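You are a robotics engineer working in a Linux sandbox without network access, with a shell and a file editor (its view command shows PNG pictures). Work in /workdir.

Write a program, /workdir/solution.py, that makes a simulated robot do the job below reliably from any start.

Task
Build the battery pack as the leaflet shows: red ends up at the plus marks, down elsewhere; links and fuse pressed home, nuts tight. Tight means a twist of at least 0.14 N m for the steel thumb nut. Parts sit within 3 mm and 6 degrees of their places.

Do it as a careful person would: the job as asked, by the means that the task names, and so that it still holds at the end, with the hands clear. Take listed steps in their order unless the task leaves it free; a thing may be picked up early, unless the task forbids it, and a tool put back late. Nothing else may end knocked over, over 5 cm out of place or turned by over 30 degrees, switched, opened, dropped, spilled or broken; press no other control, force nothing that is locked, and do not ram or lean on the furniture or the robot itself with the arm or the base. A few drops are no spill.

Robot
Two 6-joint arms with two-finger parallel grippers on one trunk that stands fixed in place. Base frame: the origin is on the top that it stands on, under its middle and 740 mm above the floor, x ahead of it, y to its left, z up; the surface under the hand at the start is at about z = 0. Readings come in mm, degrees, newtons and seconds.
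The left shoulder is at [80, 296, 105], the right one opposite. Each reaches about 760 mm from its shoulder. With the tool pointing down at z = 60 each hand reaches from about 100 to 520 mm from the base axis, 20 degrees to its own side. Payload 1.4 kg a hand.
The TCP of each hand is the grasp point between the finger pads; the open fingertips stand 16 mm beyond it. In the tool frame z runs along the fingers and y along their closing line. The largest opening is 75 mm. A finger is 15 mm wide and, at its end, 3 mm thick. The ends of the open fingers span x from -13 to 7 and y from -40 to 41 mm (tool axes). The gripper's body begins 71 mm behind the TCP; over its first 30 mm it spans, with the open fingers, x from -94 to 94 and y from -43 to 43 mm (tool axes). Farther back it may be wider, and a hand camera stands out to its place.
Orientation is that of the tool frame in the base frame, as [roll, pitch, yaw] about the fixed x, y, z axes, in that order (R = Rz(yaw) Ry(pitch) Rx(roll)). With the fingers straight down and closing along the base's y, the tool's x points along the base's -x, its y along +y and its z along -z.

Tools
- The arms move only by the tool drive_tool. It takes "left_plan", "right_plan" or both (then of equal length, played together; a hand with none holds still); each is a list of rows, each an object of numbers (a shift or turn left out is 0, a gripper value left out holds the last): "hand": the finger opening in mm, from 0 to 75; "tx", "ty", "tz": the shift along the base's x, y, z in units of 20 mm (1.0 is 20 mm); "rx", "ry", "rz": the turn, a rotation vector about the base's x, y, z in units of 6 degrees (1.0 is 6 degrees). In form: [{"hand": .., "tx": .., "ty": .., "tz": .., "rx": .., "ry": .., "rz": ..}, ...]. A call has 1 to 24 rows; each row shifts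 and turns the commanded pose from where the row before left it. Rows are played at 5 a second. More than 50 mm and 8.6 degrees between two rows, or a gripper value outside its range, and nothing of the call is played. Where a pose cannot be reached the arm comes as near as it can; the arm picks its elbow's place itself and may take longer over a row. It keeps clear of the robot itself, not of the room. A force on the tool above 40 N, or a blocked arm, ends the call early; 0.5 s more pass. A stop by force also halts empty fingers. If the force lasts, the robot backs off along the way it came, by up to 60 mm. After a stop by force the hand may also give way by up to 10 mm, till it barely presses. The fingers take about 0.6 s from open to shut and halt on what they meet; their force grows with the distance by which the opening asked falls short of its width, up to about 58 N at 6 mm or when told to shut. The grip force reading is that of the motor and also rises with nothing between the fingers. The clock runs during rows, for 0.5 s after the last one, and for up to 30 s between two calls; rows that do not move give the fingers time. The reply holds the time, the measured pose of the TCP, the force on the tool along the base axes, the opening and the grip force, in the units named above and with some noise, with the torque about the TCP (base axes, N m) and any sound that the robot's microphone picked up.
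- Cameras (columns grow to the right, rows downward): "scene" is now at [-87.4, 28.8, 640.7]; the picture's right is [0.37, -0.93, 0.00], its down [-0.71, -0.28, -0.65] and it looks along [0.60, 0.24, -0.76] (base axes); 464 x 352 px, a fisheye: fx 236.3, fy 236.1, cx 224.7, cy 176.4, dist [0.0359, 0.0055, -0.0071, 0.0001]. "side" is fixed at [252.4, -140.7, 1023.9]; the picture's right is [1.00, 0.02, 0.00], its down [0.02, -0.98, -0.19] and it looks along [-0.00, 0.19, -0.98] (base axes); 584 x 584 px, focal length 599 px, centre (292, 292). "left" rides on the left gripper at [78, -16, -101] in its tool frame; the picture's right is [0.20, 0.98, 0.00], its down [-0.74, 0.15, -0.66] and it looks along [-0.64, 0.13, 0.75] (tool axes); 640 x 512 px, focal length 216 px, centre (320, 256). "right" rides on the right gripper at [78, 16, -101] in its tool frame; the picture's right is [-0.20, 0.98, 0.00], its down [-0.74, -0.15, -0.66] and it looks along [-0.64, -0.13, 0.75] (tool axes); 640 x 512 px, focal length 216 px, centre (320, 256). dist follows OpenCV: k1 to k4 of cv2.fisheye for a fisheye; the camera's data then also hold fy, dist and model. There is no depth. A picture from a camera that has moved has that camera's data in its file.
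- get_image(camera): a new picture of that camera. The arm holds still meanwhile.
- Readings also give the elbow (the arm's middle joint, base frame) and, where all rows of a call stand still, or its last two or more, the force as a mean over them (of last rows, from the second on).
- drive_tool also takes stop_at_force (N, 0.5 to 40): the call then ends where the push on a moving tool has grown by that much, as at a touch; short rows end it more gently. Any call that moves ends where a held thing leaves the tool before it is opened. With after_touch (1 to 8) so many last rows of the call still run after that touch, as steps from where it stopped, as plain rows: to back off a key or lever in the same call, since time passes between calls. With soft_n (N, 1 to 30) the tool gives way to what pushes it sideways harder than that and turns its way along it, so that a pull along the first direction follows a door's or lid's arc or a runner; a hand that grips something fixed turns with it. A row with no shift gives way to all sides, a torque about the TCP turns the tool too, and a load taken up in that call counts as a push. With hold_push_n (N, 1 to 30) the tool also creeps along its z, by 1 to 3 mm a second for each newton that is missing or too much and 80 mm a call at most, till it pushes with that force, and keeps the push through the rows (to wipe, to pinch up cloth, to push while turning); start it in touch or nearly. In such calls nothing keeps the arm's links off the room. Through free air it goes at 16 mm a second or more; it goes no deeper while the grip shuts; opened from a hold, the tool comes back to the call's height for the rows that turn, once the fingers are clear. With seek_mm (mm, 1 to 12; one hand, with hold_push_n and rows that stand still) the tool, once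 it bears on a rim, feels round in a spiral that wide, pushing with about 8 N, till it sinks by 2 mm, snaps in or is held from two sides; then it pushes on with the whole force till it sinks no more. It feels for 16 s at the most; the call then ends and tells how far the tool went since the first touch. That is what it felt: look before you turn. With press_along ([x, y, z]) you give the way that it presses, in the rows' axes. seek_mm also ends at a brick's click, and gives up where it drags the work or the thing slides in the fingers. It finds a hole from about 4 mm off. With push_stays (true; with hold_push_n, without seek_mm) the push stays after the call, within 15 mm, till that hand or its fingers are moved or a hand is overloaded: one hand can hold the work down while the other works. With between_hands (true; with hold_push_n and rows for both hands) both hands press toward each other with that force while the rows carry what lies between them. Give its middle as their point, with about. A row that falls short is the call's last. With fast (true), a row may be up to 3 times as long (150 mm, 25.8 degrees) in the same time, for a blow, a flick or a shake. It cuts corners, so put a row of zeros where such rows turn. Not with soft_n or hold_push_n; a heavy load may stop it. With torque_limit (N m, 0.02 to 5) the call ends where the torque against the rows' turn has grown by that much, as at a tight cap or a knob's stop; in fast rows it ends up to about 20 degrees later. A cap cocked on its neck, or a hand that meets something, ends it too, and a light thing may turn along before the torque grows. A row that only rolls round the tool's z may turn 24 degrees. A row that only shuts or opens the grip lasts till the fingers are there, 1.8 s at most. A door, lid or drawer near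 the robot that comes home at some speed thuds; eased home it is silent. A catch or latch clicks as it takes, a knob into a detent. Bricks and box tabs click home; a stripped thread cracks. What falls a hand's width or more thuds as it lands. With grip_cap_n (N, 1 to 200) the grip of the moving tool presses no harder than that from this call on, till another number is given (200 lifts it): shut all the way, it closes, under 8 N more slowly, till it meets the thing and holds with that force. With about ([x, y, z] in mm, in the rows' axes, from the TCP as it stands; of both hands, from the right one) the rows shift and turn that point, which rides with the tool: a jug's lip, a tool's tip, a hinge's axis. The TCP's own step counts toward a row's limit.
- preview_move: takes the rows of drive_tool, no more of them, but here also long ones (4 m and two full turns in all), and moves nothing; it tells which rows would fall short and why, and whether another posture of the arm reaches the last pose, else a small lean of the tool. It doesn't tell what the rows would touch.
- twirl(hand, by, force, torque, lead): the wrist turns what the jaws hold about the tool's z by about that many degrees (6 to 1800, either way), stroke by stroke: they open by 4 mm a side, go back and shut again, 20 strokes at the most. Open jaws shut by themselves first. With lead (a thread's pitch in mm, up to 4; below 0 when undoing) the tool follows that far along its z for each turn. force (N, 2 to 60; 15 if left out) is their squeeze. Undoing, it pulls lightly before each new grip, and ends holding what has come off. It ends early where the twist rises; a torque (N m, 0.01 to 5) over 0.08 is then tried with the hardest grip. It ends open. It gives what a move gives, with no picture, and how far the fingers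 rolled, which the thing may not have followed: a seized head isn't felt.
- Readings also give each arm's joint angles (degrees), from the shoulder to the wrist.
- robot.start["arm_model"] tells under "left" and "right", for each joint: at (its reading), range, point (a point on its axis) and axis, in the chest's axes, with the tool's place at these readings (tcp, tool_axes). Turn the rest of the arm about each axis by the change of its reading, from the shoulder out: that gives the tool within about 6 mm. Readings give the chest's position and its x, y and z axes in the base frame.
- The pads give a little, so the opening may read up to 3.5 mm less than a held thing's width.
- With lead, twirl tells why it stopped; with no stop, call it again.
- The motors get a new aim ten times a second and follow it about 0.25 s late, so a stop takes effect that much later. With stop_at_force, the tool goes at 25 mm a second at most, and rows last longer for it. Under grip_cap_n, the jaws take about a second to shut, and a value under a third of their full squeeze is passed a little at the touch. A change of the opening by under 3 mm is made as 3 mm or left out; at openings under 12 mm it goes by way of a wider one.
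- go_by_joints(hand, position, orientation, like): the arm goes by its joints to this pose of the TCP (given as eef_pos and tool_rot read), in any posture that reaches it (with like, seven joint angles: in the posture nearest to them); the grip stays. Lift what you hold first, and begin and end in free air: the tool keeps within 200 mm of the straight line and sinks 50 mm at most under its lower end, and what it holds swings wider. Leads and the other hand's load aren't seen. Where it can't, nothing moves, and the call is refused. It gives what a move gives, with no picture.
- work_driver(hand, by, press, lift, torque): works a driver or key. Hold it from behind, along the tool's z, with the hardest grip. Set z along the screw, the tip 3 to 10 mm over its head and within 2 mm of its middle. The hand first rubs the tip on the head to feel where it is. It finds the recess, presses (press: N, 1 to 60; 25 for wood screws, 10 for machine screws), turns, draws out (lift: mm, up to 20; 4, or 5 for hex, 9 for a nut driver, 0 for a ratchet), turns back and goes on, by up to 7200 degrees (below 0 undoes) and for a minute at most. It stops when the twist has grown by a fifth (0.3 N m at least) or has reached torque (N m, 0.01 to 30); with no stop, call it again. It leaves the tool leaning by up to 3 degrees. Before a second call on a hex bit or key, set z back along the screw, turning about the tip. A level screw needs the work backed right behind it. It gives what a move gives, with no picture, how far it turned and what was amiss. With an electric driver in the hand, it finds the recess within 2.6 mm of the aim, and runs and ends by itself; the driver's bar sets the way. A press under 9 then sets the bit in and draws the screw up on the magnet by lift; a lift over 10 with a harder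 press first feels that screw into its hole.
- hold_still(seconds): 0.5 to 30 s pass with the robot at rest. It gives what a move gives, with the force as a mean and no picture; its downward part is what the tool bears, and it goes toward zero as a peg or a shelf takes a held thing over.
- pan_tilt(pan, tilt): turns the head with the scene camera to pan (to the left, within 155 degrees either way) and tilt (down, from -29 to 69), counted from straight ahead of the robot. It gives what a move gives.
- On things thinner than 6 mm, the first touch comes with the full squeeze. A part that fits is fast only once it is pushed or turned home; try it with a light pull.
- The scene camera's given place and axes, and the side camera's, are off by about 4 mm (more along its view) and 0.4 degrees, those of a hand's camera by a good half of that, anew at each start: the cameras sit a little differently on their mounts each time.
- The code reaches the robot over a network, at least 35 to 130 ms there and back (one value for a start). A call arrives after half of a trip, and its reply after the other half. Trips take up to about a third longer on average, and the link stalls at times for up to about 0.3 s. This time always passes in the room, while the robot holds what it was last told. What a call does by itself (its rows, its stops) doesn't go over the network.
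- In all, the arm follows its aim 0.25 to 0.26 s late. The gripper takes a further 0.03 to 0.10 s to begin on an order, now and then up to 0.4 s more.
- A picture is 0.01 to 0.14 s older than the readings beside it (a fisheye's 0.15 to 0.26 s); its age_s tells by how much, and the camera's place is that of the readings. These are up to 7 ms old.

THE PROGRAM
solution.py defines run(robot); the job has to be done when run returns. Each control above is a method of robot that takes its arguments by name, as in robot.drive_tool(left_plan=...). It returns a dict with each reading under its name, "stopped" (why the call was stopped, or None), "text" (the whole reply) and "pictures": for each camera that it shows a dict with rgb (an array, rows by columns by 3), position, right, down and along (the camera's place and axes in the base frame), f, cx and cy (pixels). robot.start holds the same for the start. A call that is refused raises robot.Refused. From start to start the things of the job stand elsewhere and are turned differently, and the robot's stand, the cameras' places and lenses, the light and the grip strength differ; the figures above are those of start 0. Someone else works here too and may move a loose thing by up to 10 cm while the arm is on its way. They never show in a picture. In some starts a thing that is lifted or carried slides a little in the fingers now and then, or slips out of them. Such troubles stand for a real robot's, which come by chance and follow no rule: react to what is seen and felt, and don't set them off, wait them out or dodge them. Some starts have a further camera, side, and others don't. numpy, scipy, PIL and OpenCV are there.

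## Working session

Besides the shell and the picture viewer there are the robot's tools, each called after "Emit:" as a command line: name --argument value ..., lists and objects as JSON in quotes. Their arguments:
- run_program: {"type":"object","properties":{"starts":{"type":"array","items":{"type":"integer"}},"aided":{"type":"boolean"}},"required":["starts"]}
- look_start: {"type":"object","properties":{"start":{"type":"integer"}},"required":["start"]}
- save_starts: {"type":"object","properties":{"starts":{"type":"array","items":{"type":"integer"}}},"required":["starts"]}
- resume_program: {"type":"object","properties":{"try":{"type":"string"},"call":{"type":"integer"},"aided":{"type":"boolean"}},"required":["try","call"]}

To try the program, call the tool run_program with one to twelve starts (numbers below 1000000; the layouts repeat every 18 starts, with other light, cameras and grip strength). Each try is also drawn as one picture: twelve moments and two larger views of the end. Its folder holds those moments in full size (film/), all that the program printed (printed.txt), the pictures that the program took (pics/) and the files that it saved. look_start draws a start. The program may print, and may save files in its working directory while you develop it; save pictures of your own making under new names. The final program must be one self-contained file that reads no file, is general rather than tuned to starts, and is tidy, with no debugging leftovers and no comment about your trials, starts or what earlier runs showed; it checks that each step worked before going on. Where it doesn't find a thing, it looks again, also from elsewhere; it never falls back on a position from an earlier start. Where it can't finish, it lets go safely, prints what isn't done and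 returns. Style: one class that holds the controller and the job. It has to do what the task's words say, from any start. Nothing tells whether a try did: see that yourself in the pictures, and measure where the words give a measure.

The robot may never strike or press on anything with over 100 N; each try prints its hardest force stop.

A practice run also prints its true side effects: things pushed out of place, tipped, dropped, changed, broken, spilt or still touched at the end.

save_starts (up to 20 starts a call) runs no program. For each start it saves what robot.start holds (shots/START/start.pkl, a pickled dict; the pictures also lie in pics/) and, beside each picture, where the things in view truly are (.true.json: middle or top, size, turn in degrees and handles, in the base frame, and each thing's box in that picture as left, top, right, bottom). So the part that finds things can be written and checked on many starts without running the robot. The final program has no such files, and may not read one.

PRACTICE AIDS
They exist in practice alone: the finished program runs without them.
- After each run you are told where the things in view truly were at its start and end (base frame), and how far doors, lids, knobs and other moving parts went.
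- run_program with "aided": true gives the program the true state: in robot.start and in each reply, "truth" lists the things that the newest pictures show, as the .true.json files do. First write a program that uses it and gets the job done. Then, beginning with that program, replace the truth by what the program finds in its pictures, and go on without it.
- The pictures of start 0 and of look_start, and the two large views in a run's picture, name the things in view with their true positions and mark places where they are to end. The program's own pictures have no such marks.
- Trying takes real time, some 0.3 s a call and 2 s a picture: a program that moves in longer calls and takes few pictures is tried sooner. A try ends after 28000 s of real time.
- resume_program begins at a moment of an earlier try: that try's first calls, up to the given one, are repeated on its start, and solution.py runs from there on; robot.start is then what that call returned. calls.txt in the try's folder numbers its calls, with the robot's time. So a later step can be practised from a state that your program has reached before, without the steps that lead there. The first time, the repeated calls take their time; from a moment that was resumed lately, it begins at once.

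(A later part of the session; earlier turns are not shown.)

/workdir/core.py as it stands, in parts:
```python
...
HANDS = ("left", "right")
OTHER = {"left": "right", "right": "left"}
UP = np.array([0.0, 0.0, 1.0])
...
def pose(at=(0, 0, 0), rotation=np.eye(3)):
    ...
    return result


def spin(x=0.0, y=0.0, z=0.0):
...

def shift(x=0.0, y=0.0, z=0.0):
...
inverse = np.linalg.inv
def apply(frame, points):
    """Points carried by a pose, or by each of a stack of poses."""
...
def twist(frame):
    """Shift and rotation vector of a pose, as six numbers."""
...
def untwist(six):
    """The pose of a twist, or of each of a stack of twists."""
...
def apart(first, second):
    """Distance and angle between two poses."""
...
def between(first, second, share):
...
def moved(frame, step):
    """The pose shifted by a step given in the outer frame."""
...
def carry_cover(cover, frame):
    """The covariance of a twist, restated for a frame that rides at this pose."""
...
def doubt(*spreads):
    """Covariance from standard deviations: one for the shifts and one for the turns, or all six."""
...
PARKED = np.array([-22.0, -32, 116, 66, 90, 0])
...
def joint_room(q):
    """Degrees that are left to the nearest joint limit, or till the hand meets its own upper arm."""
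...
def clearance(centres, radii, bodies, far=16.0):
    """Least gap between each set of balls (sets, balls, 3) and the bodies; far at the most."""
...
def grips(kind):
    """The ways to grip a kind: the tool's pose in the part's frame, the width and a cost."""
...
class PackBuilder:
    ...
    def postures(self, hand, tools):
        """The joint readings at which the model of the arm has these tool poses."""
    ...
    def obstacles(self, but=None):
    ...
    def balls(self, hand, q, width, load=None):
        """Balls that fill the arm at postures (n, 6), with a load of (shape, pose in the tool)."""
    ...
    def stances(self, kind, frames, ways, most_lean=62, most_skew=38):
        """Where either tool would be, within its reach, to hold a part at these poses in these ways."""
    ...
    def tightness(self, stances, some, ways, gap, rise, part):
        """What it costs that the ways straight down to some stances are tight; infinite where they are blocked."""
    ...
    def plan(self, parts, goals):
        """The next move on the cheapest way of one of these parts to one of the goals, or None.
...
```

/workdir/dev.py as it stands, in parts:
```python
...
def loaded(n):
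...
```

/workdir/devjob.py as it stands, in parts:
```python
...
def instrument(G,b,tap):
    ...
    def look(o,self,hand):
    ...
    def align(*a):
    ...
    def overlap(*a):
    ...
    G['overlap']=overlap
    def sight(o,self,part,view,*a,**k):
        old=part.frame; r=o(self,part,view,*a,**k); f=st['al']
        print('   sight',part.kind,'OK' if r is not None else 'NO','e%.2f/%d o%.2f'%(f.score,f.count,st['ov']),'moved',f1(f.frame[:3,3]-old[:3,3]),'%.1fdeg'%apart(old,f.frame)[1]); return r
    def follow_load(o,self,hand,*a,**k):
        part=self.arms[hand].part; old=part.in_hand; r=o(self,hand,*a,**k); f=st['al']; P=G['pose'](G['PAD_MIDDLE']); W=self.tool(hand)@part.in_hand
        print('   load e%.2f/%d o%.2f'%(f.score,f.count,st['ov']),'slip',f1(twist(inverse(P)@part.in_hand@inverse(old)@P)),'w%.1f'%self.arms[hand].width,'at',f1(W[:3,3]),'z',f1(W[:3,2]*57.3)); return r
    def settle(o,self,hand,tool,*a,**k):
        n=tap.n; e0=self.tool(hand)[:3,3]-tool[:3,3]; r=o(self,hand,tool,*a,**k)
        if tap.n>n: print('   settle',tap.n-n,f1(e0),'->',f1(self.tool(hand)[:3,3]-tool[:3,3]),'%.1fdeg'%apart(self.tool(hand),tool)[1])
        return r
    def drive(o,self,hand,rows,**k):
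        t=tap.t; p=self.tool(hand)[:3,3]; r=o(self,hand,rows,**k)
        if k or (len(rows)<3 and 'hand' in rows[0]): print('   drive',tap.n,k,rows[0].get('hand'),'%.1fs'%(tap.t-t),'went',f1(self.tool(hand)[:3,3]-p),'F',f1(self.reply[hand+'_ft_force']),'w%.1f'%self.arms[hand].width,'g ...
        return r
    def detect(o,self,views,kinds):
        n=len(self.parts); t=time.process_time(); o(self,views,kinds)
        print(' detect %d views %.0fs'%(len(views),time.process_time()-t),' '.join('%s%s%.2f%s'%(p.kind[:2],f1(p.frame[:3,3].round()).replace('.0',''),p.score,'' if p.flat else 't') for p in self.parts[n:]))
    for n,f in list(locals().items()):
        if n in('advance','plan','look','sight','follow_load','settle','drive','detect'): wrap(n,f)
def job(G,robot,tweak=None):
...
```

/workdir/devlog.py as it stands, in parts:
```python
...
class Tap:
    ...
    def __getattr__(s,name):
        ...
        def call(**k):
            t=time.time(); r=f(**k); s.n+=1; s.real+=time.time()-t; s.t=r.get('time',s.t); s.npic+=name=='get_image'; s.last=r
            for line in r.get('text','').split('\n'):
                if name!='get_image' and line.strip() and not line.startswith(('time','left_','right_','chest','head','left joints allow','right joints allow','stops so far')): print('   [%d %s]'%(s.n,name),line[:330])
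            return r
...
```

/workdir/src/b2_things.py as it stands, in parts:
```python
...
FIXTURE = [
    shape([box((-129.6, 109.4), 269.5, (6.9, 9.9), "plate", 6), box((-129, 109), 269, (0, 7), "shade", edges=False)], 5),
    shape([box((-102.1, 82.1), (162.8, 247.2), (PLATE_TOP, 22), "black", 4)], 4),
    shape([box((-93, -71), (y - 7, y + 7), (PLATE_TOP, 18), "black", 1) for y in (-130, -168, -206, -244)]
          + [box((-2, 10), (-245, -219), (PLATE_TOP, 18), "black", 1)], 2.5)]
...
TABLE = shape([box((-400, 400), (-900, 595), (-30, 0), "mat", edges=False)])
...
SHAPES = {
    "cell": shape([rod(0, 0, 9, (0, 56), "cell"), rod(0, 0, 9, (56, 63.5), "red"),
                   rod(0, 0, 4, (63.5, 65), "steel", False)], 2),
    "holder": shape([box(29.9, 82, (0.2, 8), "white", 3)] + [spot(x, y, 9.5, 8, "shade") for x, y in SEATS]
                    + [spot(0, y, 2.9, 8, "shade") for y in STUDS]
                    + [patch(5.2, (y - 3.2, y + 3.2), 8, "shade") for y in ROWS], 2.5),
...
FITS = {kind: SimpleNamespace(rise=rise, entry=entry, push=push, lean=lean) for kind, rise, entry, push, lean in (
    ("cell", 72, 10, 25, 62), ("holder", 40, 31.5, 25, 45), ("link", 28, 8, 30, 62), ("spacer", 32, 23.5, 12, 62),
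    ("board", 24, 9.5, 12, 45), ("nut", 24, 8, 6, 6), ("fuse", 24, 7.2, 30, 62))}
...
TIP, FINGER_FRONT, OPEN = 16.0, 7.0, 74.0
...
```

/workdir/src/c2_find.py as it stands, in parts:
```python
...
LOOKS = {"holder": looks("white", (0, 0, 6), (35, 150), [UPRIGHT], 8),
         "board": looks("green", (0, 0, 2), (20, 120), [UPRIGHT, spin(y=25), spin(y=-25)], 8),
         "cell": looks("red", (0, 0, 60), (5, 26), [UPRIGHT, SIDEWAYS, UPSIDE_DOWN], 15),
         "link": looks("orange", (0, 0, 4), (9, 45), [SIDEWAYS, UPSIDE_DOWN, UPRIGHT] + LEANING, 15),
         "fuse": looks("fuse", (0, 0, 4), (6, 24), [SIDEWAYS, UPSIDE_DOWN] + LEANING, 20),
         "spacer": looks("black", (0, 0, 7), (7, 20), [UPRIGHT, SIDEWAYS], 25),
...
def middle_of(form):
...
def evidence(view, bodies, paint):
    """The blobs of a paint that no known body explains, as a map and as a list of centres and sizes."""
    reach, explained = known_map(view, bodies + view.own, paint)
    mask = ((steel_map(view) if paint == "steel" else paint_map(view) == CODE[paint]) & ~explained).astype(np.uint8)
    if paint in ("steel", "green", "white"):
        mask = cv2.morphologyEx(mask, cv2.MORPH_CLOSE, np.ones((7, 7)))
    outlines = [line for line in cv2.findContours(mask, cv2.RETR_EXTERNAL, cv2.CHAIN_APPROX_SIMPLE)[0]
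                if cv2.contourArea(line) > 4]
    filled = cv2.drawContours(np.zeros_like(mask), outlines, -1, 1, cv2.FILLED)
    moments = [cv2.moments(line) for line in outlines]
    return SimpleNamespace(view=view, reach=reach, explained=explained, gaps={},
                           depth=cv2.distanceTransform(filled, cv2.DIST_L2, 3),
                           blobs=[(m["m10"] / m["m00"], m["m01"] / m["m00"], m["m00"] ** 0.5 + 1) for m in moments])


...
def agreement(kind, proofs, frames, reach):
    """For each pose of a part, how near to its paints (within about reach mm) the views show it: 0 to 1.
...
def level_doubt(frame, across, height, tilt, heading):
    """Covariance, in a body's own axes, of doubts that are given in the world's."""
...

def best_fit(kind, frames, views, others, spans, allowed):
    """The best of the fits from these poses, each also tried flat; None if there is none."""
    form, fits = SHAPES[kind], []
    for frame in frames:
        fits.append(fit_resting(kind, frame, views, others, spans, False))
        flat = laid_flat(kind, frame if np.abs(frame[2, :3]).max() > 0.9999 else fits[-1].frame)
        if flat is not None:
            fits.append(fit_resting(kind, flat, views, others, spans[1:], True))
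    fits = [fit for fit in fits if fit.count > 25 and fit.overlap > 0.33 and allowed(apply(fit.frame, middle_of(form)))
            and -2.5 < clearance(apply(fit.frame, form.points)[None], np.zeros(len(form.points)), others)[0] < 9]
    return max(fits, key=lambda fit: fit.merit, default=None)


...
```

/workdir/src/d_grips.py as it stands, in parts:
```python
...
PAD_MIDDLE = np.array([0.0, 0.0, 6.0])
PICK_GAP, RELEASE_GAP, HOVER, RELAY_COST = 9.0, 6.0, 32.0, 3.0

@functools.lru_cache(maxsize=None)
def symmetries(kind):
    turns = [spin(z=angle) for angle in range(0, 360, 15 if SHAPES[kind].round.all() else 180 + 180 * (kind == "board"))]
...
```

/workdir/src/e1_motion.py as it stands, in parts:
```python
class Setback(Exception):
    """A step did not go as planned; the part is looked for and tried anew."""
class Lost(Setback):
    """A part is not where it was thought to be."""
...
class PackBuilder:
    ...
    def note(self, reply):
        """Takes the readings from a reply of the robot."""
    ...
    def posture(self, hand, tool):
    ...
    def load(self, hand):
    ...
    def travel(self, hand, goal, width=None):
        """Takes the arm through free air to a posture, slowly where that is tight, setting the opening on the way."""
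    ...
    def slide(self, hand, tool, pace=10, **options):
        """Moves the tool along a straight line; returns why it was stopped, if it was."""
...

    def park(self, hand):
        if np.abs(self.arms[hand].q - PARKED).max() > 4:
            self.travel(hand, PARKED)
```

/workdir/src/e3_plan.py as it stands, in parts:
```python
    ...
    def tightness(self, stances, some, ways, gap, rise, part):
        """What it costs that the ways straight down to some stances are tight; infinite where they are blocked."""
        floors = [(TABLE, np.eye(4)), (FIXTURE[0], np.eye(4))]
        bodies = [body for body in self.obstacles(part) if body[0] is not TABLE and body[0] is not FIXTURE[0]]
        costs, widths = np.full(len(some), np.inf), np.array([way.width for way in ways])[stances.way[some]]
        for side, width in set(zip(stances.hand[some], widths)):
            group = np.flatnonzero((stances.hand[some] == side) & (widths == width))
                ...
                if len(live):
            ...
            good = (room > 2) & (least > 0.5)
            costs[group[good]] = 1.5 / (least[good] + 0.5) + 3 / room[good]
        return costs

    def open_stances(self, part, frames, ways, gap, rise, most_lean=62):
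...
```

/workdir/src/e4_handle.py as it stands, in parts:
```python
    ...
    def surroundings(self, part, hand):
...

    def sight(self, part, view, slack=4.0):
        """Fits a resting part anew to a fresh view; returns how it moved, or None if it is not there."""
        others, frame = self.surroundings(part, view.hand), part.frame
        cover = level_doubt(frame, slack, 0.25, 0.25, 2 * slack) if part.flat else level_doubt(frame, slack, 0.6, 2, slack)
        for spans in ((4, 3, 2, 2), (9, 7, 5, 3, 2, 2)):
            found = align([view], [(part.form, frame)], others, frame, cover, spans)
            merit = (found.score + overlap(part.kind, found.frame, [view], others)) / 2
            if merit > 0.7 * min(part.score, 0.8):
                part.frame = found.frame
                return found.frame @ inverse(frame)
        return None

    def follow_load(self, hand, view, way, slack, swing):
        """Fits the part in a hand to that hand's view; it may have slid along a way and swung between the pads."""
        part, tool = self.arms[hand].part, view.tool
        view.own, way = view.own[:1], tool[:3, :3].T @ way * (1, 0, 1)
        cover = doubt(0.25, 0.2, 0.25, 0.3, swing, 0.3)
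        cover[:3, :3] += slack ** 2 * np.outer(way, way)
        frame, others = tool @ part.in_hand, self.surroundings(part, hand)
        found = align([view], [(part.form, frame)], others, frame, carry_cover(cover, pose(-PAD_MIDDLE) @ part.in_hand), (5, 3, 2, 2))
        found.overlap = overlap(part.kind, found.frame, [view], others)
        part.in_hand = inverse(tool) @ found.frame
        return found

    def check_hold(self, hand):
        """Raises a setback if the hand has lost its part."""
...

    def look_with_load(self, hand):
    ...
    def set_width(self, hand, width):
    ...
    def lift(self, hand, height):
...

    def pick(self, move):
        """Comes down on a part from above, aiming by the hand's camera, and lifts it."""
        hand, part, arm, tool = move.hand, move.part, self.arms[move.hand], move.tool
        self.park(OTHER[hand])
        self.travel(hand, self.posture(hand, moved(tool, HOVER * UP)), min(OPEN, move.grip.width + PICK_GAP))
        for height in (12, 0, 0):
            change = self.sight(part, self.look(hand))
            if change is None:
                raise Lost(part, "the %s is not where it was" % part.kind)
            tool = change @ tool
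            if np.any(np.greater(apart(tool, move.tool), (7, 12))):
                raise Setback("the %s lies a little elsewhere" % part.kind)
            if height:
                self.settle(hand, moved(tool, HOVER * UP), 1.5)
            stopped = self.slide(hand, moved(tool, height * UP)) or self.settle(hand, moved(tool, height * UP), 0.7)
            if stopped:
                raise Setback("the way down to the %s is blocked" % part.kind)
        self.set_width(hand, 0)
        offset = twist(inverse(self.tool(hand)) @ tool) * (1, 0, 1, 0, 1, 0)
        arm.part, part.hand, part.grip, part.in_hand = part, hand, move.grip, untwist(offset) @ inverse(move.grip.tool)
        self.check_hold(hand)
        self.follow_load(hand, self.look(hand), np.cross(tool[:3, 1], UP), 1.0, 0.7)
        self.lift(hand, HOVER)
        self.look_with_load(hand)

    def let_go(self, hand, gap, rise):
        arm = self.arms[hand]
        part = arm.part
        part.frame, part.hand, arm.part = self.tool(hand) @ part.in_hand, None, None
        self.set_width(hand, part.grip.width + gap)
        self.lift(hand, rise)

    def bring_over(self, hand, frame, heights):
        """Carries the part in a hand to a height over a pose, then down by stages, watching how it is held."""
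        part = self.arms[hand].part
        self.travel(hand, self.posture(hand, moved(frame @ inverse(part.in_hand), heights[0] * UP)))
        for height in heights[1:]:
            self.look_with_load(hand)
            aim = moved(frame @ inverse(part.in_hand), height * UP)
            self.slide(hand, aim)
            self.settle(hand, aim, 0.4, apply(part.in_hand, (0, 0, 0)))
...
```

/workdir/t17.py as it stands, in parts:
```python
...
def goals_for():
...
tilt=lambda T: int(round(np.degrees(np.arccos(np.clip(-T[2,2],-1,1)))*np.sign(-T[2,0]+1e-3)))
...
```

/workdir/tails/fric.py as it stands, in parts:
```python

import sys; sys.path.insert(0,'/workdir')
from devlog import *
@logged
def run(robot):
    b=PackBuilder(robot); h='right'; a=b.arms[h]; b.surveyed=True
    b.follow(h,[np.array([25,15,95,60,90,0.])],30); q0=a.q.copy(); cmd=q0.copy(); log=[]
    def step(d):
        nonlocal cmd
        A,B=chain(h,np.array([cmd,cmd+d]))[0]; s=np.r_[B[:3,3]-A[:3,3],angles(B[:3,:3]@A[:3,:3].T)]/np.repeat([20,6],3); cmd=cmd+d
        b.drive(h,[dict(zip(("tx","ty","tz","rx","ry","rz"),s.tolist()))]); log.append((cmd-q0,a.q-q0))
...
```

View /workdir/start0/pics/000_side.png

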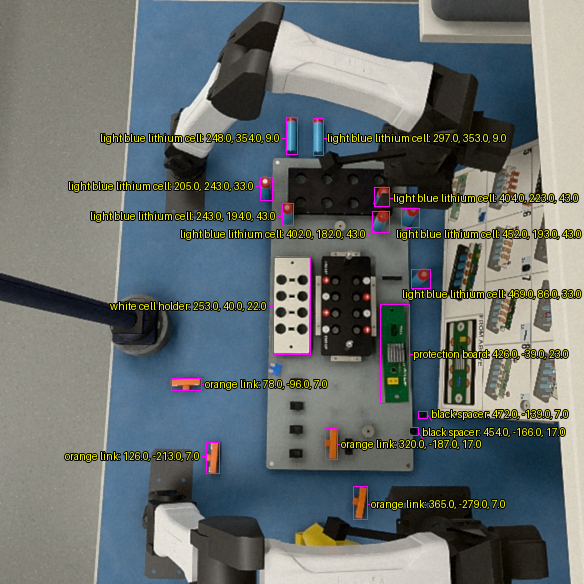

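```bash
cd /workdir && cat dev.py && ls runs v | head -120 && cat runs/014_start1/out.txt | head -120
```

```text
from util import *
from core import *
import time
np.set_printoptions(suppress=True,precision=1,linewidth=200)
class Fake:
    def __init__(s,n): s.start=load(n)
def builder(n):
    b=PackBuilder(Fake(n)); b.world=shift(*origin(n)); return b
def survey(n):
    d=pickle.load(open(sorted(glob.glob(f'/workdir/runs/*_start{n}/survey.pkl'))[-1],'rb'))
    for v in d['views']+d['fingers']: v.image=v.image.astype(np.float32)
    return d
def show(v,g=.7): return (255*(v.image/v.gain/255).clip(0,1)**g).astype(np.uint8)
def patchview(v,c,size,k,up_=UP):
    c=np.array(c,float); z=unit(c-v.frame[:3,3]); y=-unit(up_-z*(up_@z)); x=np.cross(y,z); s=np.arange(-size,size,1/k)
    Gd=c+s[None,:,None]*x+s[:,None,None]*y; return (255*(sample(v.image,pixels(v,Gd))/v.gain/255).clip(0,1)**.75).astype(np.uint8)
def over(v,bodies,c,size=30,k=5,others=()):
    c=np.array(c,float); im=patchview(v,c,size,k); z=unit(c-v.frame[:3,3]); y=-unit(UP-z*z[2]); x=np.cross(y,z)
    if not bodies: return im
    e=seen_edges(v,bodies,others); eye=v.frame[:3,3]; d=e.points-eye; p=eye+d*(((c-eye)@z)/(d@z))[:,None]-c
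    for a,b in zip(p@x,p@y): cv2.circle(im,(int((a+size)*k),int((b+size)*k)),1,(0,255,0),-1)
    return im
def nearest(views,c,n=3):
    c=np.array(c,float); out=[]
    for v in views:
        d=c-v.frame[:3,3]
        if in_picture(v,pixels(v,c),20) and trace(v.own,v.frame[:3,3],unit(d)[None])[2][0]<0: out.append((d@v.frame[:3,2],len(out),v))
    return [v for *_,v in sorted(out)[:n]]
SURVEYED=[0,1,2,3,4,5,6,7,8,14,17]
def marks(v,bodies,c,size=30,k=5,others=(),span=2):
    c=np.array(c,float); im=patchview(v,c,size,k); z=unit(c-v.frame[:3,3]); y=-unit(UP-z*z[2]); x=np.cross(y,z)
    if not bodies: return im
    e=seen_edges(v,bodies,others)
    if not len(e.points): return im
    off,w=measure_edges(v,e,pixels(v,e.points),span); good=np.clip(4*w,0,1)*np.exp(-.5*(off/.8)**2)
    eye=v.frame[:3,3]; d=e.points-eye; p=eye+d*(((c-eye)@z)/(d@z))[:,None]-c
    for a,b,g,w_,cl in zip(p@x,p@y,good,w,e.clean): cv2.circle(im,(int((a+size)*k),int((b+size)*k)),2 if cl else 1,(0,255,0) if g>.6 else (255,255,0) if w_>.15 else (255,0,255),-1)
    return im
def loaded(n):
    d=survey(n); b=builder(n); b.world=d['world']
    for h in HANDS:
        for k in ('flaws','flaw_cover','sightings','given_mount','mount'): setattr(b.arms[h],k,getattr(d['arms'][h],k))
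    b.surveyed=True; b.views=d['views']; b.fingers=d['fingers']
    for v in b.views: v.gain=steady_gain(v.gain,d['arms'][v.hand].gains)
    return b
runs:
002_start1
003_start11
005_start11
005_start29
005_start5
006_start5
007_start2
007_start3
008_start2
009_start0
009_start1
009_start10
009_start13
009_start14
009_start16
009_start3
009_start4
009_start5
009_start6
009_start7
009_start8
010_start0
010_start1
010_start12
010_start14
010_start17
010_start2
010_start3
010_start4
010_start5
010_start6
010_start7
010_start8
011_start12
012_start5
013_start5
014_start1
015_start1
016_start1
016_start22

v:
a.png
b.png
parts0.pkl
parts1.pkl
parts10.pkl
parts13.pkl
parts14.pkl
parts16.pkl
parts17.pkl
parts2.pkl
parts3.pkl
parts4.pkl
parts5.pkl
parts6.pkl
parts7.pkl
parts8.pkl
sides0.png
sides1.png
tmp.png
tmp2.png
   [14 drive_tool] the left forearm leant on something, up to 42 N
   [14 drive_tool] stops so far: 1
   [14 drive_tool] stopped in row 22 (left hand): the arm was blocked; the commanded pose is now the measured one
   [15 drive_tool] the left forearm leant on something, up to 7 N
   [15 drive_tool] stops so far: 1
   [17 drive_tool] stops so far: 1
   [19 drive_tool] stops so far: 1
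   [21 drive_tool] stops so far: 1
   [23 drive_tool] stops so far: 1
   [24 drive_tool] stops so far: 1
   [25 drive_tool] stops so far: 1
   [27 drive_tool] stops so far: 1
   [29 drive_tool] stops so far: 1
   [31 drive_tool] stops so far: 1
   [32 drive_tool] stops so far: 1
   [33 drive_tool] stops so far: 1
   [34 drive_tool] stops so far: 1
   [36 drive_tool] stops so far: 1
   [38 drive_tool] stops so far: 1
   [40 drive_tool] stops so far: 1
   [42 drive_tool] stops so far: 1
   [44 drive_tool] stops so far: 1
   [46 drive_tool] stops so far: 1
   [47 drive_tool] stops so far: 1
   [49 drive_tool] stops so far: 1
   [51 drive_tool] stops so far: 1
   [53 drive_tool] stops so far: 1
 detect 20 views 20s ho[-92 -0 18]0.92 bo[80 0 18]0.88 ce[13 227 10]0.92 ce[-60 153 10]0.82 ce[87 141 10]0.81 ce[-51 287 0]0.80 ce[126 122 0]0.79 ce[69 105 10]0.77 ce[121 235 0]0.69 ce[-21 136 10]0.66 li[-141 -137 13]0.91t li[-150 -249 12]0.85t li[-19 -314 6]0.81 li[45 -291 7]0.75t fu[-65 -182 13]0.78 sp[32 -200 10]0.85 sp[68 -175 10]0.81 nu[-18 -228 10]0.94 nu[107 -192 10]0.86
== call 53 t=120 cell 1 cpu 25
 plan 2.2s ('left', 'pick', 'tilt', 20, '[85.2 141.9 68.8]', 'cost 1.6', 'w18')
   [54 drive_tool] stops so far: 1
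   [55 drive_tool] stops so far: 1
  look 22 l sure 0.89/288 [-0.3 -1.4 0.1 0.2 -0.1 0.0] tcp [82.6 140.2 101.7]
   sight cell OK e0.78/104 o0.84 moved [0.2 -0.0 -0.0] 0.1deg
   [57 drive_tool] stops so far: 1
   [58 drive_tool] stops so far: 1
   settle 2 [-2.9 -1.6 0.9] -> [0.5 -0.1 -1.1] 0.1deg
   [59 drive_tool] stops so far: 1
   [60 drive_tool] stops so far: 1
   [61 drive_tool] stops so far: 1
   [62 drive_tool] stops so far: 1
   [63 drive_tool] stops so far: 1
   [64 drive_tool] stops so far: 1
   [65 drive_tool] stops so far: 1
   [66 drive_tool] stops so far: 1
   settle 7 [-0.4 0.5 1.3] -> [-0.6 0.4 -0.7] 0.2deg
  look 23 l sure 0.90/261 [0.0 0.2 0.1 -0.1 -0.0 -0.0] tcp [85.0 142.4 79.9]
   sight cell OK e0.76/112 o0.86 moved [-0.0 -0.0 0.0] 0.0deg
   [68 drive_tool] stops so far: 1
  look 24 l sure 0.89/251 [0.1 0.1 -0.2 -0.0 -0.1 -0.0] tcp [85.2 142.3 69.3]
   sight cell OK e0.76/109 o0.84 moved [0.0 0.0 0.0] 0.1deg
   [70 drive_tool] stops so far: 1
   [71 drive_tool] stops so far: 1
   drive 71 {} 0.0 1.0s went [0.1 -1.0 -0.5] F [-2.1 1.6 0.4] w17.2 g58
  look 25 l sure 0.90/254 [0.3 0.9 -0.2 0.1 -0.0 -0.1] tcp [85.7 142.2 68.8]
   load e0.82/67 o0.88 slip [-0.6 -0.1 0.2 0.2 0.1 -0.1] w17.2 at [87.6 141.0 10.3] z [0.1 -0.0 57.3]
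   [73 drive_tool] stops so far: 1
  look 26 l sure 0.92/278 [0.8 -1.6 0.4 0.1 0.1 0.1] tcp [84.3 142.7 97.5]
   load e0.82/74 o0.87 slip [-0.0 0.0 -0.0 0.0 -0.1 -0.0] w17.2 at [86.0 141.5 39.0] z [0.2 -0.1 57.3]
== call 74 t=164 cell 1 cpu 29
 plan 0.2s ('left', 'place', 'tilt', 20, '[16.4 15.7 74.5]', 'cost 0.6', None)
   [75 drive_tool] stops so far: 1
  look 27 l sure 0.90/527 [0.6 0.1 -0.4 0.1 0.0 0.0] tcp [14.9 15.9 147.5]
   load e0.83/70 o0.71 slip [0.0 -0.0 0.0 0.0 0.1 -0.0] w17.2 at [16.4 14.3 89.0] z [0.1 -0.1 57.3]
   [77 drive_tool] stops so far: 1
   [78 drive_tool] stops so far: 1
   [79 drive_tool] stops so far: 1
   [80 drive_tool] stops so far: 1
   [81 drive_tool] stops so far: 1
   [82 drive_tool] stops so far: 1
   settle 5 [3.8 -0.8 3.4] -> [0.1 0.1 0.3] 0.1deg
  look 28 l sure 0.87/477 [0.2 -0.9 0.6 -0.0 0.0 0.0] tcp [15.9 15.2 88.2]
   load e0.84/71 o0.73 slip [0.0 0.1 -0.1 -0.0 -0.1 0.0] w17.2 at [17.6 13.4 29.7] z [-0.1 0.2 57.3]
   [84 drive_tool] stops so far: 1
   [85 drive_tool] stops so far: 1
   [86 drive_tool] stops so far: 1
   [87 drive_tool] stops so far: 1
   [88 drive_tool] stops so far: 1
   settle 4 [-0.1 -0.5 1.5] -> [0.0 0.0 -0.1] 0.1deg
   [89 drive_tool] the left tool went since the first touch: [0.1, -0.2, 0.0]
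   [89 drive_tool] stops so far: 1
   drive 89 {'seek_mm': 4, 'hold_push_n': 25, 'press_along': [0, 0, -1]} None 18.1s went [0.3 0.5 -13.8] F [1.5 -0.7 11.6] w17.2 g58
  look 29 l sure 0.88/445 [-0.8 -0.3 -1.8 0.1 -0.3 0.0] tcp [16.6 15.8 75.6]
   load e0.85/51 o0.76 slip [0.1 0.1 0.2 -0.1 1.1 0.0] w17.2 at [18.1 13.8 17.0] z [0.1 0.4 57.3]
   [91 drive_tool] stops so far: 1
   drive 91 {} 24.0 2.1s went [0.4 -0.7 1.3] F [-0.7 0.4 -1.2] w24.1 g0
   [92 drive_tool] stops so far: 1
  look 30 l sure 0.91/514 [0.8 -0.3 0.5 -0.1 0.1 -0.0] tcp [16.0 19.6 142.3]
== call 93 t=200 cell 1 cpu 29
 plan 1.3s ('left', 'pick', 'tilt', -55, '[-68.5 150.7 66.7]', 'cost 9.4', 'w18')
   [94 drive_tool] stops so far: 1
   [95 drive_tool] stops so far: 1
  look 31 l sure 0.82/550 [1.0 -1.3 1.0 0.1 0.0 -0.2] tcp [-67.7 152.6 97.8]
   sight cell OK e0.88/64 o0.63 moved [0.2 0.4 -0.0] 0.1deg
   [97 drive_tool] stops so far: 1
   [98 drive_tool] stops so far: 1
   settle 2 [0.6 1.5 -0.9] -> [0.2 -0.1 -0.8] 0.4deg
   [99 drive_tool] stops so far: 1
   [100 drive_tool] stops so far: 1
   [101 drive_tool] stops so far: 1
   [102 drive_tool] stops so far: 1
   [103 drive_tool] stops so far: 1
   [104 drive_tool] stops so far: 1
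   [105 drive_tool] stops so far: 1
   settle 6 [0.7 1.9 -0.1] -> [0.2 0.4 -0.4] 0.2deg
  look 32 l sure 0.83/505 [-0.0 0.3 -1.0 -0.3 0.0 0.1] tcp [-68.9 151.0 78.8]
   sight cell OK e0.63/82 o0.68 moved [0.1 0.2 -0.0] 0.0deg
   [107 drive_tool] stops so far: 1
   [108 drive_tool] stops so far: 1
   settle 1 [-0.8 -1.8 0.3] -> [-0.1 0.4 0.3] 0.3deg
  look 33 l sure 0.85/467 [0.1 0.5 -0.4 -0.1 -0.0 -0.0] tcp [-68.5 150.9 67.2]
   sight cell OK e0.63/93 o0.63 moved [-0.1 -0.1 -0.0] 0.1deg
   [110 drive_tool] stops so far: 1
   [111 drive_tool] stops so far: 1
   drive 111 {} 0.0 1.0s went [0.1 -0.2 -0.3] F [0.3 0.7 -0.1] w16.8 g58
  look 34 l sure 0.87/474 [0.4 -0.3 -0.1 -0.1 -0.0 -0.0] tcp [-68.3 151.1 66.5]
   load e0.49/47 o0.61 slip [-0.3 0.0 -0.3 0.0 0.0 0.0] w16.8 at [-60.0 153.3 10.5] z [-0.2 -0.1 57.3]
   [113 drive_tool] stops so far: 1
  look 35 l sure 0.82/551 [0.6 -0.5 0.2 -0.0 0.0 -0.1] tcp [-68.3 151.0 96.2]
   load e0.49/46 o0.55 slip [-0.0 0.0 0.0 0.0 0.0 0.0] w16.8 at [-59.9 153.2 40.2] z [-0.2 -0.1 57.3]
```

```bash
cd /workdir && python - <<'EOF'
import re
def sub(path, old, new, count=1):
    s=open(path).read(); assert old in s, (path, old[:60]); open(path,'w').write(s.replace(old,new,count))
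open('ed.py','w').write('''def sub(path, old, new, count=1):
    path='/workdir/src/'+path if '/' not in path and not path.startswith(('dev','lk')) else path
    s=open(path).read(); assert old in s, (path, old[:70]); open(path,'w').write(s.replace(old,new,count))
def cut(path, a, b, new):
    """replace from the start of a up to the start of b"""
    path='/workdir/src/'+path if '/' not in path and not path.startswith(('dev','lk')) else path
    s=open(path).read(); i=s.index(a); j=len(s) if b is None else s.index(b,i+1); open(path,'w').write(s[:i]+new+s[j:])
''')
from ed import *
cut('e1_motion.py','    def settle(','    def park(','''    def settle(self, hand, tool, across=0.5, along=1.0, point=(0, 0, TIP)):
        """Nudges the tool, against the friction of the joints, till a point of it is this near across and in height."""
        for _ in range(6):
            now = self.tool(hand)
            miss = apply(now, point) - apply(tool, point)
            if np.hypot(*miss[:2]) < across and abs(miss[2]) < along and apart(now, tool)[1] < 0.4 + across / 2:
                return None
            stopped = self.slide(hand, between(now, tool, 1 if np.linalg.norm(miss) > 2.5 else 0.65))
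            if stopped:
                return stopped
        return None

''')
cut('c2_find.py','def best_fit(','def best_fit(' and '    """The best of the fits','''def refit(kind, frame, cover, view, others, random):
    """Fits a part to one view, both from where it is expected and from where its paints show it."""
    form, starts, fits = SHAPES[kind], [frame], []
    tries = frame @ untwist(random.multivariate_normal(np.zeros(6), cover, 500) * random.uniform(0.3, 2, (500, 1)))
    if kind not in ("nut", "spacer"):
        screens = [body for body in others if body[0] is not TABLE and body[0] not in FIXTURE[:1]]
        starts.append(tries[agreement(kind, [evidence(view, screens, LOOKS[kind].paint)], tries, 1.0).argmax()])
    for start, spans in zip((frame, starts[-1]), ((4, 3, 2, 2), (8, 6, 4, 3, 2, 2))):
        fit = align([view], [(form, start)], others, start, cover, spans)
        fit.merit = (fit.score + overlap(kind, fit.frame, [view], others)) / 2
        fits.append(fit)
    return fits[fits[1].merit > fits[0].merit + 0.03]


def best_fit(kind, frames, views, others, spans, allowed):
''')
sub('c2_find.py','body[0] not in FIXTURE[:1]','body[0] is not FIXTURE[0]')
sub('c2_find.py','''    return SimpleNamespace(view=view, reach=reach, explained=explained, gaps={},''','''    return SimpleNamespace(view=view, reach=reach, explained=explained, gaps={},''')
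cut('e4_handle.py','    def sight(','    def check_hold(','''    def sight(self, part, view, slack=4.0):
        """Fits a resting part anew to a fresh view; returns how it moved, or None if it is not there."""
        frame = part.frame
        cover = level_doubt(frame, slack, 0.25, 0.25, 2 * slack) if part.flat else level_doubt(frame, slack, 0.6, 2, slack)
        found = refit(part.kind, frame, cover, view, self.surroundings(part, view.hand), self.random)
        if found.count < 12:
            return np.eye(4)
        if found.merit < 0.65 * min(part.score, 0.8):
            return None
        part.frame = found.frame
        return found.frame @ inverse(frame)

    def follow_load(self, hand, view, way, slack, swing):
        """Fits the part in a hand to that hand's view; it may have slid along a way and swung between the pads."""
        part, tool = self.arms[hand].part, view.tool
        view.own, way = view.own[:1], tool[:3, :3].T @ way * (1, 0, 1)
        cover = doubt(0.25, 0.2, 0.25, 0.3, swing, 0.3)
        cover[:3, :3] += slack ** 2 * np.outer(way, way)
        found = refit(part.kind, tool @ part.in_hand, carry_cover(cover, pose(-PAD_MIDDLE) @ part.in_hand), view,
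                      self.surroundings(part, hand), self.random)
        if found.count >= 12 and found.merit > 0.4:
            part.in_hand = inverse(tool) @ found.frame
        return found

''')
cut('e4_handle.py','    def pick(',None,'''    def pick(self, move):
        """Comes down on a part from above, aiming by the hand's camera, and lifts it."""
        hand, part, arm, tool = move.hand, move.part, self.arms[move.hand], move.tool
        self.park(OTHER[hand])
        self.travel(hand, self.posture(hand, moved(tool, HOVER * UP)), min(OPEN, move.grip.width + PICK_GAP))
        for height in (14, 0, 0):
            change = self.sight(part, self.look(hand))
            if change is None:
                raise Lost(part, "the %s is not where it was" % part.kind)
            tool = change @ tool
            if np.any(np.greater(apart(tool, move.tool), (7, 12))):
                raise Setback("the %s lies a little elsewhere" % part.kind)
            if height:
                self.settle(hand, moved(tool, HOVER * UP), 2.0, 5.0)
            if self.settle(hand, moved(tool, height * UP), *((1.2, 3.0) if height else (0.9, 0.9))):
                raise Setback("the way down to the %s is blocked" % part.kind)
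        self.set_width(hand, 0)
        offset = twist(inverse(self.tool(hand)) @ tool) * (1, 0, 1, 0, 1, 0)
        arm.part, part.hand, part.grip, part.in_hand = part, hand, move.grip, untwist(offset) @ inverse(move.grip.tool)
        self.check_hold(hand)
        self.follow_load(hand, self.look(hand), np.cross(tool[:3, 1], UP), 1.0, 0.7)
        self.lift(hand, HOVER)
        self.look_with_load(hand)

    def let_go(self, hand, gap, rise):
        arm = self.arms[hand]
        part = arm.part
        part.frame, part.hand, arm.part = self.tool(hand) @ part.in_hand, None, None
        self.set_width(hand, part.grip.width + gap)
        self.lift(hand, rise)

    def tool_over(self, hand, frame, height):
        """The pose of the tool that holds its part this high over a pose."""
        return moved(frame @ inverse(self.arms[hand].part.in_hand), height * UP)

    def load_miss(self, hand, frame):
        """How far the lowest end of the part in a hand is from where it is at this pose."""
        part = self.arms[hand].part
        end = lower_end(part.form, frame)
        return apply(self.tool(hand) @ part.in_hand, end) - apply(frame, end)

    def line_up(self, hand, frame, height, across):
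        """Brings the part in a hand this high over a pose, till a picture shows it this near across."""
        part = self.arms[hand].part
        for _ in range(4):
            end = apply(part.in_hand, lower_end(part.form, frame))
            self.settle(hand, self.tool_over(hand, frame, height), across, 1.0, end)
            self.look_with_load(hand)
            miss = self.load_miss(hand, frame)
            if np.hypot(*miss[:2]) < 1.3 * across and abs(miss[2] - height) < 1.6:
                return

    def bring_over(self, hand, frame, height):
        self.travel(hand, self.posture(hand, self.tool_over(hand, frame, height)))
        self.look_with_load(hand)

    def put_down(self, move):
        """Leaves the part in a hand on the table, to be gripped anew."""
        hand, part = move.hand, move.part
        frame = move.tool @ part.in_hand
        self.bring_over(hand, frame, HOVER)
        self.line_up(hand, frame, 5, 2.0)
        self.slide(hand, self.tool_over(hand, frame, -1.0), 3)
        self.let_go(hand, PICK_GAP, HOVER)
        part.frame, part.flat, part.score = move.rest, True, 0.8
        if self.sight(part, self.look(hand), 6) is None:
            raise Lost(part, "the %s did not stay where it was put" % part.kind)

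    def push(self, hand, force, rows=5, **options):
        return self.drive(hand, [{}] * rows, hold_push_n=force, press_along=[0, 0, -1], **options)

    def enter(self, hand, frame, entry):
        """Gets the part in a hand past the rim of its place, which lies entry mm over its pose there."""
        for _ in range(3):
            self.line_up(hand, frame, entry + 2.5, 0.45)
            self.slide(hand, self.tool_over(hand, frame, entry - 4), 3)
            self.look_with_load(hand)
            if self.load_miss(hand, frame)[2] > entry - 1.8:
                self.push(hand, 9, 2, seek_mm=3)
                self.look_with_load(hand)
            if self.load_miss(hand, frame)[2] < entry - 1.8 or self.arms[hand].part.kind == "nut":
                return
            self.lift(hand, 7)
            self.look_with_load(hand)
        raise Setback("the %s does not find its place" % self.arms[hand].part.kind)

    def fit_in(self, move):
        """Feels the part in a hand into its place, lets go and presses it home."""
        hand, part, fitting = move.hand, move.part, FITS[move.part.kind]
        frame = move.tool @ part.in_hand
        self.bring_over(hand, frame, fitting.rise)
        self.enter(hand, frame, fitting.entry)
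        if part.kind == "nut":
            self.tighten(hand)
        else:
            for _ in range(3):
                height = self.load_miss(hand, frame)[2]
                if height > 0.6:
                    self.slide(hand, moved(self.tool(hand), -min(height + 1, 16) * UP), 4)
                    self.look_with_load(hand)
        self.let_go(hand, RELEASE_GAP, HOVER)
        part.frame, part.place, move.goal.part = frame, move.goal, part
        height = self.standing(part, self.look(hand))
        if part.kind in ("link", "fuse") or height > 1.2 and part.kind not in ("nut", "spacer"):
            self.press_home(part)

    def standing(self, part, view):
        """How high over its place a view shows a fitted part."""
        cover = level_doubt(part.frame, 0.3, 3, 1, 1)
        found = refit(part.kind, part.frame, cover, view, self.surroundings(part, view.hand), self.random)
        return found.frame[2, 3] - part.frame[2, 3]

    def press_home(self, part):
        """Presses a fitted part down with the tips of shut fingers."""
        top = part.frame[:3, 3] * (1, 1, 0) + apply(part.frame, part.form.points)[:, 2].max() * UP
        if part.kind == "board":
            top[2] = part.frame[2, 3] + part.form.most[2]
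        tools = [pose(top) @ spin(z=heading) @ spin(y=180 + lean) @ shift(-2, 0, -TIP)
                 for heading in range(0, 360, 15) for lean in (-10, 0, 10, 20)]
        ways = [SimpleNamespace(tool=inverse(part.frame) @ tool, width=0, cost=3 * tool[2, 0] ** 2) for tool in tools]
        found = self.open_stances(part, part.frame[None], ways, 0, HOVER)
        found.cost += [0.5 * (np.abs(self.arms[HANDS[side]].q - PARKED).max() < 5) for side in found.hand]
        hand, tool = HANDS[found.hand[found.cost.argmin()]], found.tool[found.cost.argmin()]
        self.park(OTHER[hand])
        self.travel(hand, self.posture(hand, moved(tool, 22 * UP)), 0)
        self.look(hand)
        self.settle(hand, moved(tool, 10 * UP), 0.6, 2.0)
        self.look(hand)
        self.settle(hand, moved(tool, 10 * UP), 0.6, 2.0)
        self.push(hand, FITS[part.kind].push, 14)
        self.look(hand)
        self.lift(hand, 20)
        return self.standing(part, self.look(hand))

    def tighten(self, hand):
        for _ in range(4):
            self.note(self.robot.twirl(hand=hand, by=1800, force=20, torque=0.2, lead=0.8))
            self.look(hand)
''')
sub('d_grips.py','@functools.lru_cache(maxsize=None)\ndef relay_poses','''def lower_end(form, frame):
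    """The middle of the side of a shape that faces down at this pose, in the shape's frame."""
    return middle_of(form) - frame[2, :3] * (form.most - form.least) / 2


@functools.lru_cache(maxsize=None)
def relay_poses''')
sub('e3_plan.py','''            costs[group[good]] = 1.5 / (least[good] + 0.5) + 3 / room[good]''','''            line = apply(tools[good], np.linspace((14, 0, -4), self.arms[hand].mount[:3, 3], 14))
            blind = clearance(line, np.full(14, 3.0), bodies, 1.0) < 0 if good.any() else 0
            costs[group[good]] = 1.5 / (least[good] + 0.5) + 3 / room[good] + 1.0 * blind''')
# dev instrumentation
sub('devjob.py','''    def sight(o,self,part,view,*a,**k):
        old=part.frame; r=o(self,part,view,*a,**k); f=st['al']
        print('   sight',part.kind,'OK' if r is not None else 'NO','e%.2f/%d o%.2f'%(f.score,f.count,st['ov']),''','''    rf=G['refit']
    def refit(*a):
        f=rf(*a); st['al']=f; st['ov']=2*f.merit-f.score; return f
    G['refit']=refit
    def standing(o,self,part,view):
        r=o(self,part,view); f=st['al']; print('   standing',part.kind,'e%.2f/%d o%.2f'%(f.score,f.count,st['ov']),f1(f.frame[:3,3]-part.frame[:3,3]),'%.1fdeg'%apart(part.frame,f.frame)[1]); return r
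    def sight(o,self,part,view,*a,**k):
        old=part.frame; r=o(self,part,view,*a,**k); f=st['al']
        print('   sight',part.kind,'OK' if r is not None else 'NO','e%.2f/%d o%.2f'%(f.score,f.count,st['ov']),''')
sub('devjob.py',"'drive','detect')","'drive','detect','standing')")
sub('devjob.py',"""'z',f1(W[:3,2]*57.3))""","""'z',f1(W[:2,2]*57.3),'yaw %.1f'%np.degrees(np.arctan2(W[1,0],W[0,0])))""")
sub('devlog.py',"line.strip() and not line.startswith(","line.strip() and not line.strip().startswith(")
open('tails/mix.py','w').write('''
import sys; sys.path.insert(0,'/workdir')
from devjob import *
def tweak(b):
    n=int(os.getcwd().split('start')[-1]); want=json.load(open('/workdir/mix.json')); want=want.get(str(n),want['*'])
    for s,k in zip(b.stages,want): s.goals=s.goals[:k]
@logged
def run(robot): job(globals(),robot,tweak)
''')
open('mix.json','w').write('{"*":[0,0,1,2,2,1,2,1],"13":[4,4,1,0,0,0,0,0]}')
EOF
grep -n "paint_map(view)\|\.paints" src/c2_find.py | head; python build.py mix && python -c "import core"
timeout 900 python t17.py 1 10
```

```text
38:def paint_map(view):
42:        view.paints = classify(colours)
45:    return view.paints
83:    grey = np.isin(paint_map(view), [CODE["plate"], CODE["white"]])
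90:    mask = ((steel_map(view) if paint == "steel" else paint_map(view) == CODE[paint]) & ~explained).astype(np.uint8)
165:                alike = np.isin(view.paints, list(probes(kind)) if main else paint)
241:        seen, weight = paint_map(view)[places[:, 1], places[:, 0]], min(1, 500 / len(places))
367:        seen = paint_map(view)[tuple(np.where(shown[..., None], np.round(at), 0).astype(int)[..., ::-1].transpose(2, 0, 1))]
1 |ce L20>20 L20>20 L10>10 R20>20 |ce R-50>40L40>-50 L-50>40R35>-55 L-55>35L-30>60 L55>-35L10>10L-40>50 |ho L10>10 |li NONE NONE NONE NONE |sp R10>10 R20>20 |bo L20>20 |nu R0>0 R10>10L0>0 |fu R10>10R-30>60 36s max 3.4Traceback (most recent call last):
  File "/workdir/t17.py", line 15, in <module>
    t1=time.time(); m=b.plan(loose,goals); tmax=max(tmax,time.time()-t1)
                      ~~~~~~^^^^^^^^^^^^^
  File "/workdir/core.py", line 1771, in plan
    held, kind = parts[0] if parts[0].hand else None, parts[0].kind
                             ~~~~~^^^
IndexError: list index out of range
```

```bash
cd /workdir && cat > t22.py <<'EOF'
from dev import *
import sys
exec(open('t17.py').read().split('for n in')[0].split('import sys')[1])
n=int(sys.argv[1]); b=loaded(n); b.parts,b.leaflet=pickle.load(open(f'v/parts{n}.pkl','rb'))
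st=goals_for()
for kind,goals in st[:3]:
    for g in goals:
        p=next(p for p in b.parts if p.kind==kind and p.place is None); p.frame=g.frame; p.place=g
ways=grips('link'); print(len(ways))
L=[p for p in b.parts if p.kind=='link']
for p in L:
    s=b.open_stances(p,p.frame[None],ways,PICK_GAP,HOVER); print(p.frame[:3,3],p.frame[2,:3],len(s.cost),np.isfinite(s.cost).sum())
fr=np.array([g.frame for g in st[3][1]])
e=b.open_stances(L[0],fr,ways,RELEASE_GAP,28); print('ends',len(e.cost),np.isfinite(e.cost).sum())
for k in range(4):
    ok=np.isfinite(e.cost)&(e.place==k); print(k,sorted({(HANDS[h][0],round(ways[w].width),tilt(t)) for h,w,t in zip(e.hand[ok],e.way[ok],e.tool[ok])}))
t=time.time(); print(b.plan(L,st[3][1]),time.time()-t)
EOF
python t22.py 1
```

```text
120
[-140.6 -136.7   13.1] [0.3 0.9 0.2] 45 26
[  41.3 -289.7   11.9] [0.2 1.  0. ] 23 17
[ -18.8 -314.3    6.5] [-0.  1. -0.] 26 20
[-150.1 -248.7   12.4] [-0.2  1.  -0. ] 10 0
ends 189 112
0 [('l', 13, -50), ('l', 13, -45), ('l', 13, -40), ('l', 13, 0), ('l', 13, 10), ('l', 13, 20), ('l', 13, 30), ('l', 13, 35), ('l', 13, 40), ('l', 13, 45), ('l', 13, 50), ('l', 13, 55), ('l', 13, 60), ('r', 13, -50), ('r', 13, -45), ('r', 13, -40), ('r', 13, -35), ('r', 13, -30), ('r', 13, -20), ('r', 13, 10), ('r', 13, 20), ('r', 13, 30), ('r', 13, 35), ('r', 13, 40), ('r', 13, 45), ('r', 13, 50), ('r', 13, 55), ('r', 13, 60)]
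1 [('l', 13, -50), ('l', 13, -45), ('l', 13, -40), ('l', 13, -35), ('l', 13, -30), ('l', 13, 0), ('l', 13, 10), ('l', 13, 20), ('l', 13, 30), ('l', 13, 35), ('l', 13, 40), ('l', 13, 45), ('l', 13, 50), ('l', 13, 55), ('l', 13, 60), ('r', 13, -50), ('r', 13, -45), ('r', 13, -40), ('r', 13, -35), ('r', 13, -30), ('r', 13, 10), ('r', 13, 20), ('r', 13, 30), ('r', 13, 35), ('r', 13, 40), ('r', 13, 45), ('r', 13, 50), ('r', 13, 55), ('r', 13, 60)]
2 [('l', 13, -50), ('l', 13, -45), ('l', 13, -40), ('l', 13, -35), ('l', 13, -30), ('l', 13, -20), ('l', 13, 10), ('l', 13, 20), ('l', 13, 30), ('l', 13, 35), ('l', 13, 40), ('l', 13, 45), ('l', 13, 50), ('l', 13, 55), ('l', 13, 60), ('r', 13, -50), ('r', 13, -45), ('r', 13, -40), ('r', 13, -35), ('r', 13, -30), ('r', 13, 0), ('r', 13, 10), ('r', 13, 20), ('r', 13, 30), ('r', 13, 35), ('r', 13, 40), ('r', 13, 45), ('r', 13, 50), ('r', 13, 55), ('r', 13, 60)]
3 [('l', 13, -50), ('l', 13, -45), ('l', 13, -40), ('l', 13, -35), ('l', 13, -30), ('l', 13, -20), ('l', 13, 10), ('l', 13, 20), ('l', 13, 30), ('l', 13, 35), ('l', 13, 40), ('l', 13, 45), ('l', 13, 50), ('l', 13, 55), ('l', 13, 60), ('r', 13, 0), ('r', 13, 10), ('r', 13, 20), ('r', 13, 30), ('r', 13, 35), ('r', 13, 40), ('r', 13, 45), ('r', 13, 50), ('r', 13, 55), ('r', 13, 60)]
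None 0.8567471504211426
```

```bash
cd /workdir && cat >> t22.py <<'EOF'
import collections
print(collections.Counter(round(w.width) for w in ways))
e=b.stances('link',fr,ways); W=np.array([w.width for w in ways])[e.way]; print((W>40).sum())
for k in np.flatnonzero((W>40)&(e.place==1))[::3]:
    h=HANDS[e.hand[k]]; q=b.postures(h,e.tool[k][None]); c,r=b.balls(h,q,W[k]+6); out=[]
    for i,body in enumerate(b.obstacles(L[0])):
        g=clearance(c,r+3*(r>12),[body],6.)[0]
        if g<1: out.append((i,round(g,1)))
    print(h,tilt(e.tool[k]),q[0].round(),joint_room(q),out)
EOF
python t22.py 1 | tail -n +11
```

```text
None 0.8401608467102051
Counter({13: 44, 48: 40, 10: 36})
65
left 0 [ 56.  31.  70.  77.  89. -34.] [9.6] [(22, np.float64(0.9))]
left 50 [ 39.  -3. 123.  21.  52. -38.] [38.2] []
left 20 [ 50.  14.  93.  55.  76. -37.] [31.6] []
right 60 [ 35.  -3. 129.   9.  43. -33.] [29.1] [(22, np.float64(0.9))]
right 45 [ 40.   2. 115.  30.  56. -37.] [41.7] []
right 10 [ 52.  25.  78.  70.  82. -35.] [17.4] []
```

```bash
cd /workdir && cat >> t22.py <<'EOF'
some=np.flatnonzero((W>40)&(e.place==1))
print(b.tightness(e,some,ways,6,28,L[0]))
for k in some[::3]:
  for lv in (0,7,14,28):
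   for op in (0,6):
    h=HANDS[e.hand[k]]; q=b.postures(h,moved(e.tool[k][None],lv*UP)); c,r=b.balls(h,q,W[k]+op); out=[]
    for i,body in enumerate(b.obstacles(L[0])):
        g=clearance(c,r+3*(r>12),[body],6.)[0]
        if g<.6: out.append((i,float(round(g,1))))
    if out: print(h,tilt(e.tool[k]),lv,op,out, e.tool[k][:3,3])
EOF
python t22.py 1 | tail -n +20
```

```text
[inf inf inf inf inf inf inf inf inf inf inf inf inf inf inf inf]
left 0 0 0 [(22, 0.3)] [ 0.  14.  98.2]
left 50 0 0 [(22, 0.3)] [ 0.  23.8 97.3]
left 20 0 0 [(22, 0.3)] [ 0.  16.1 99.2]
right 60 0 0 [(22, 0.3)] [-0.   3.3 95.8]
right 45 0 0 [(22, 0.3)] [-0.   4.6 97.9]
right 10 0 0 [(22, 0.3)] [-0. 13. 99.]
```

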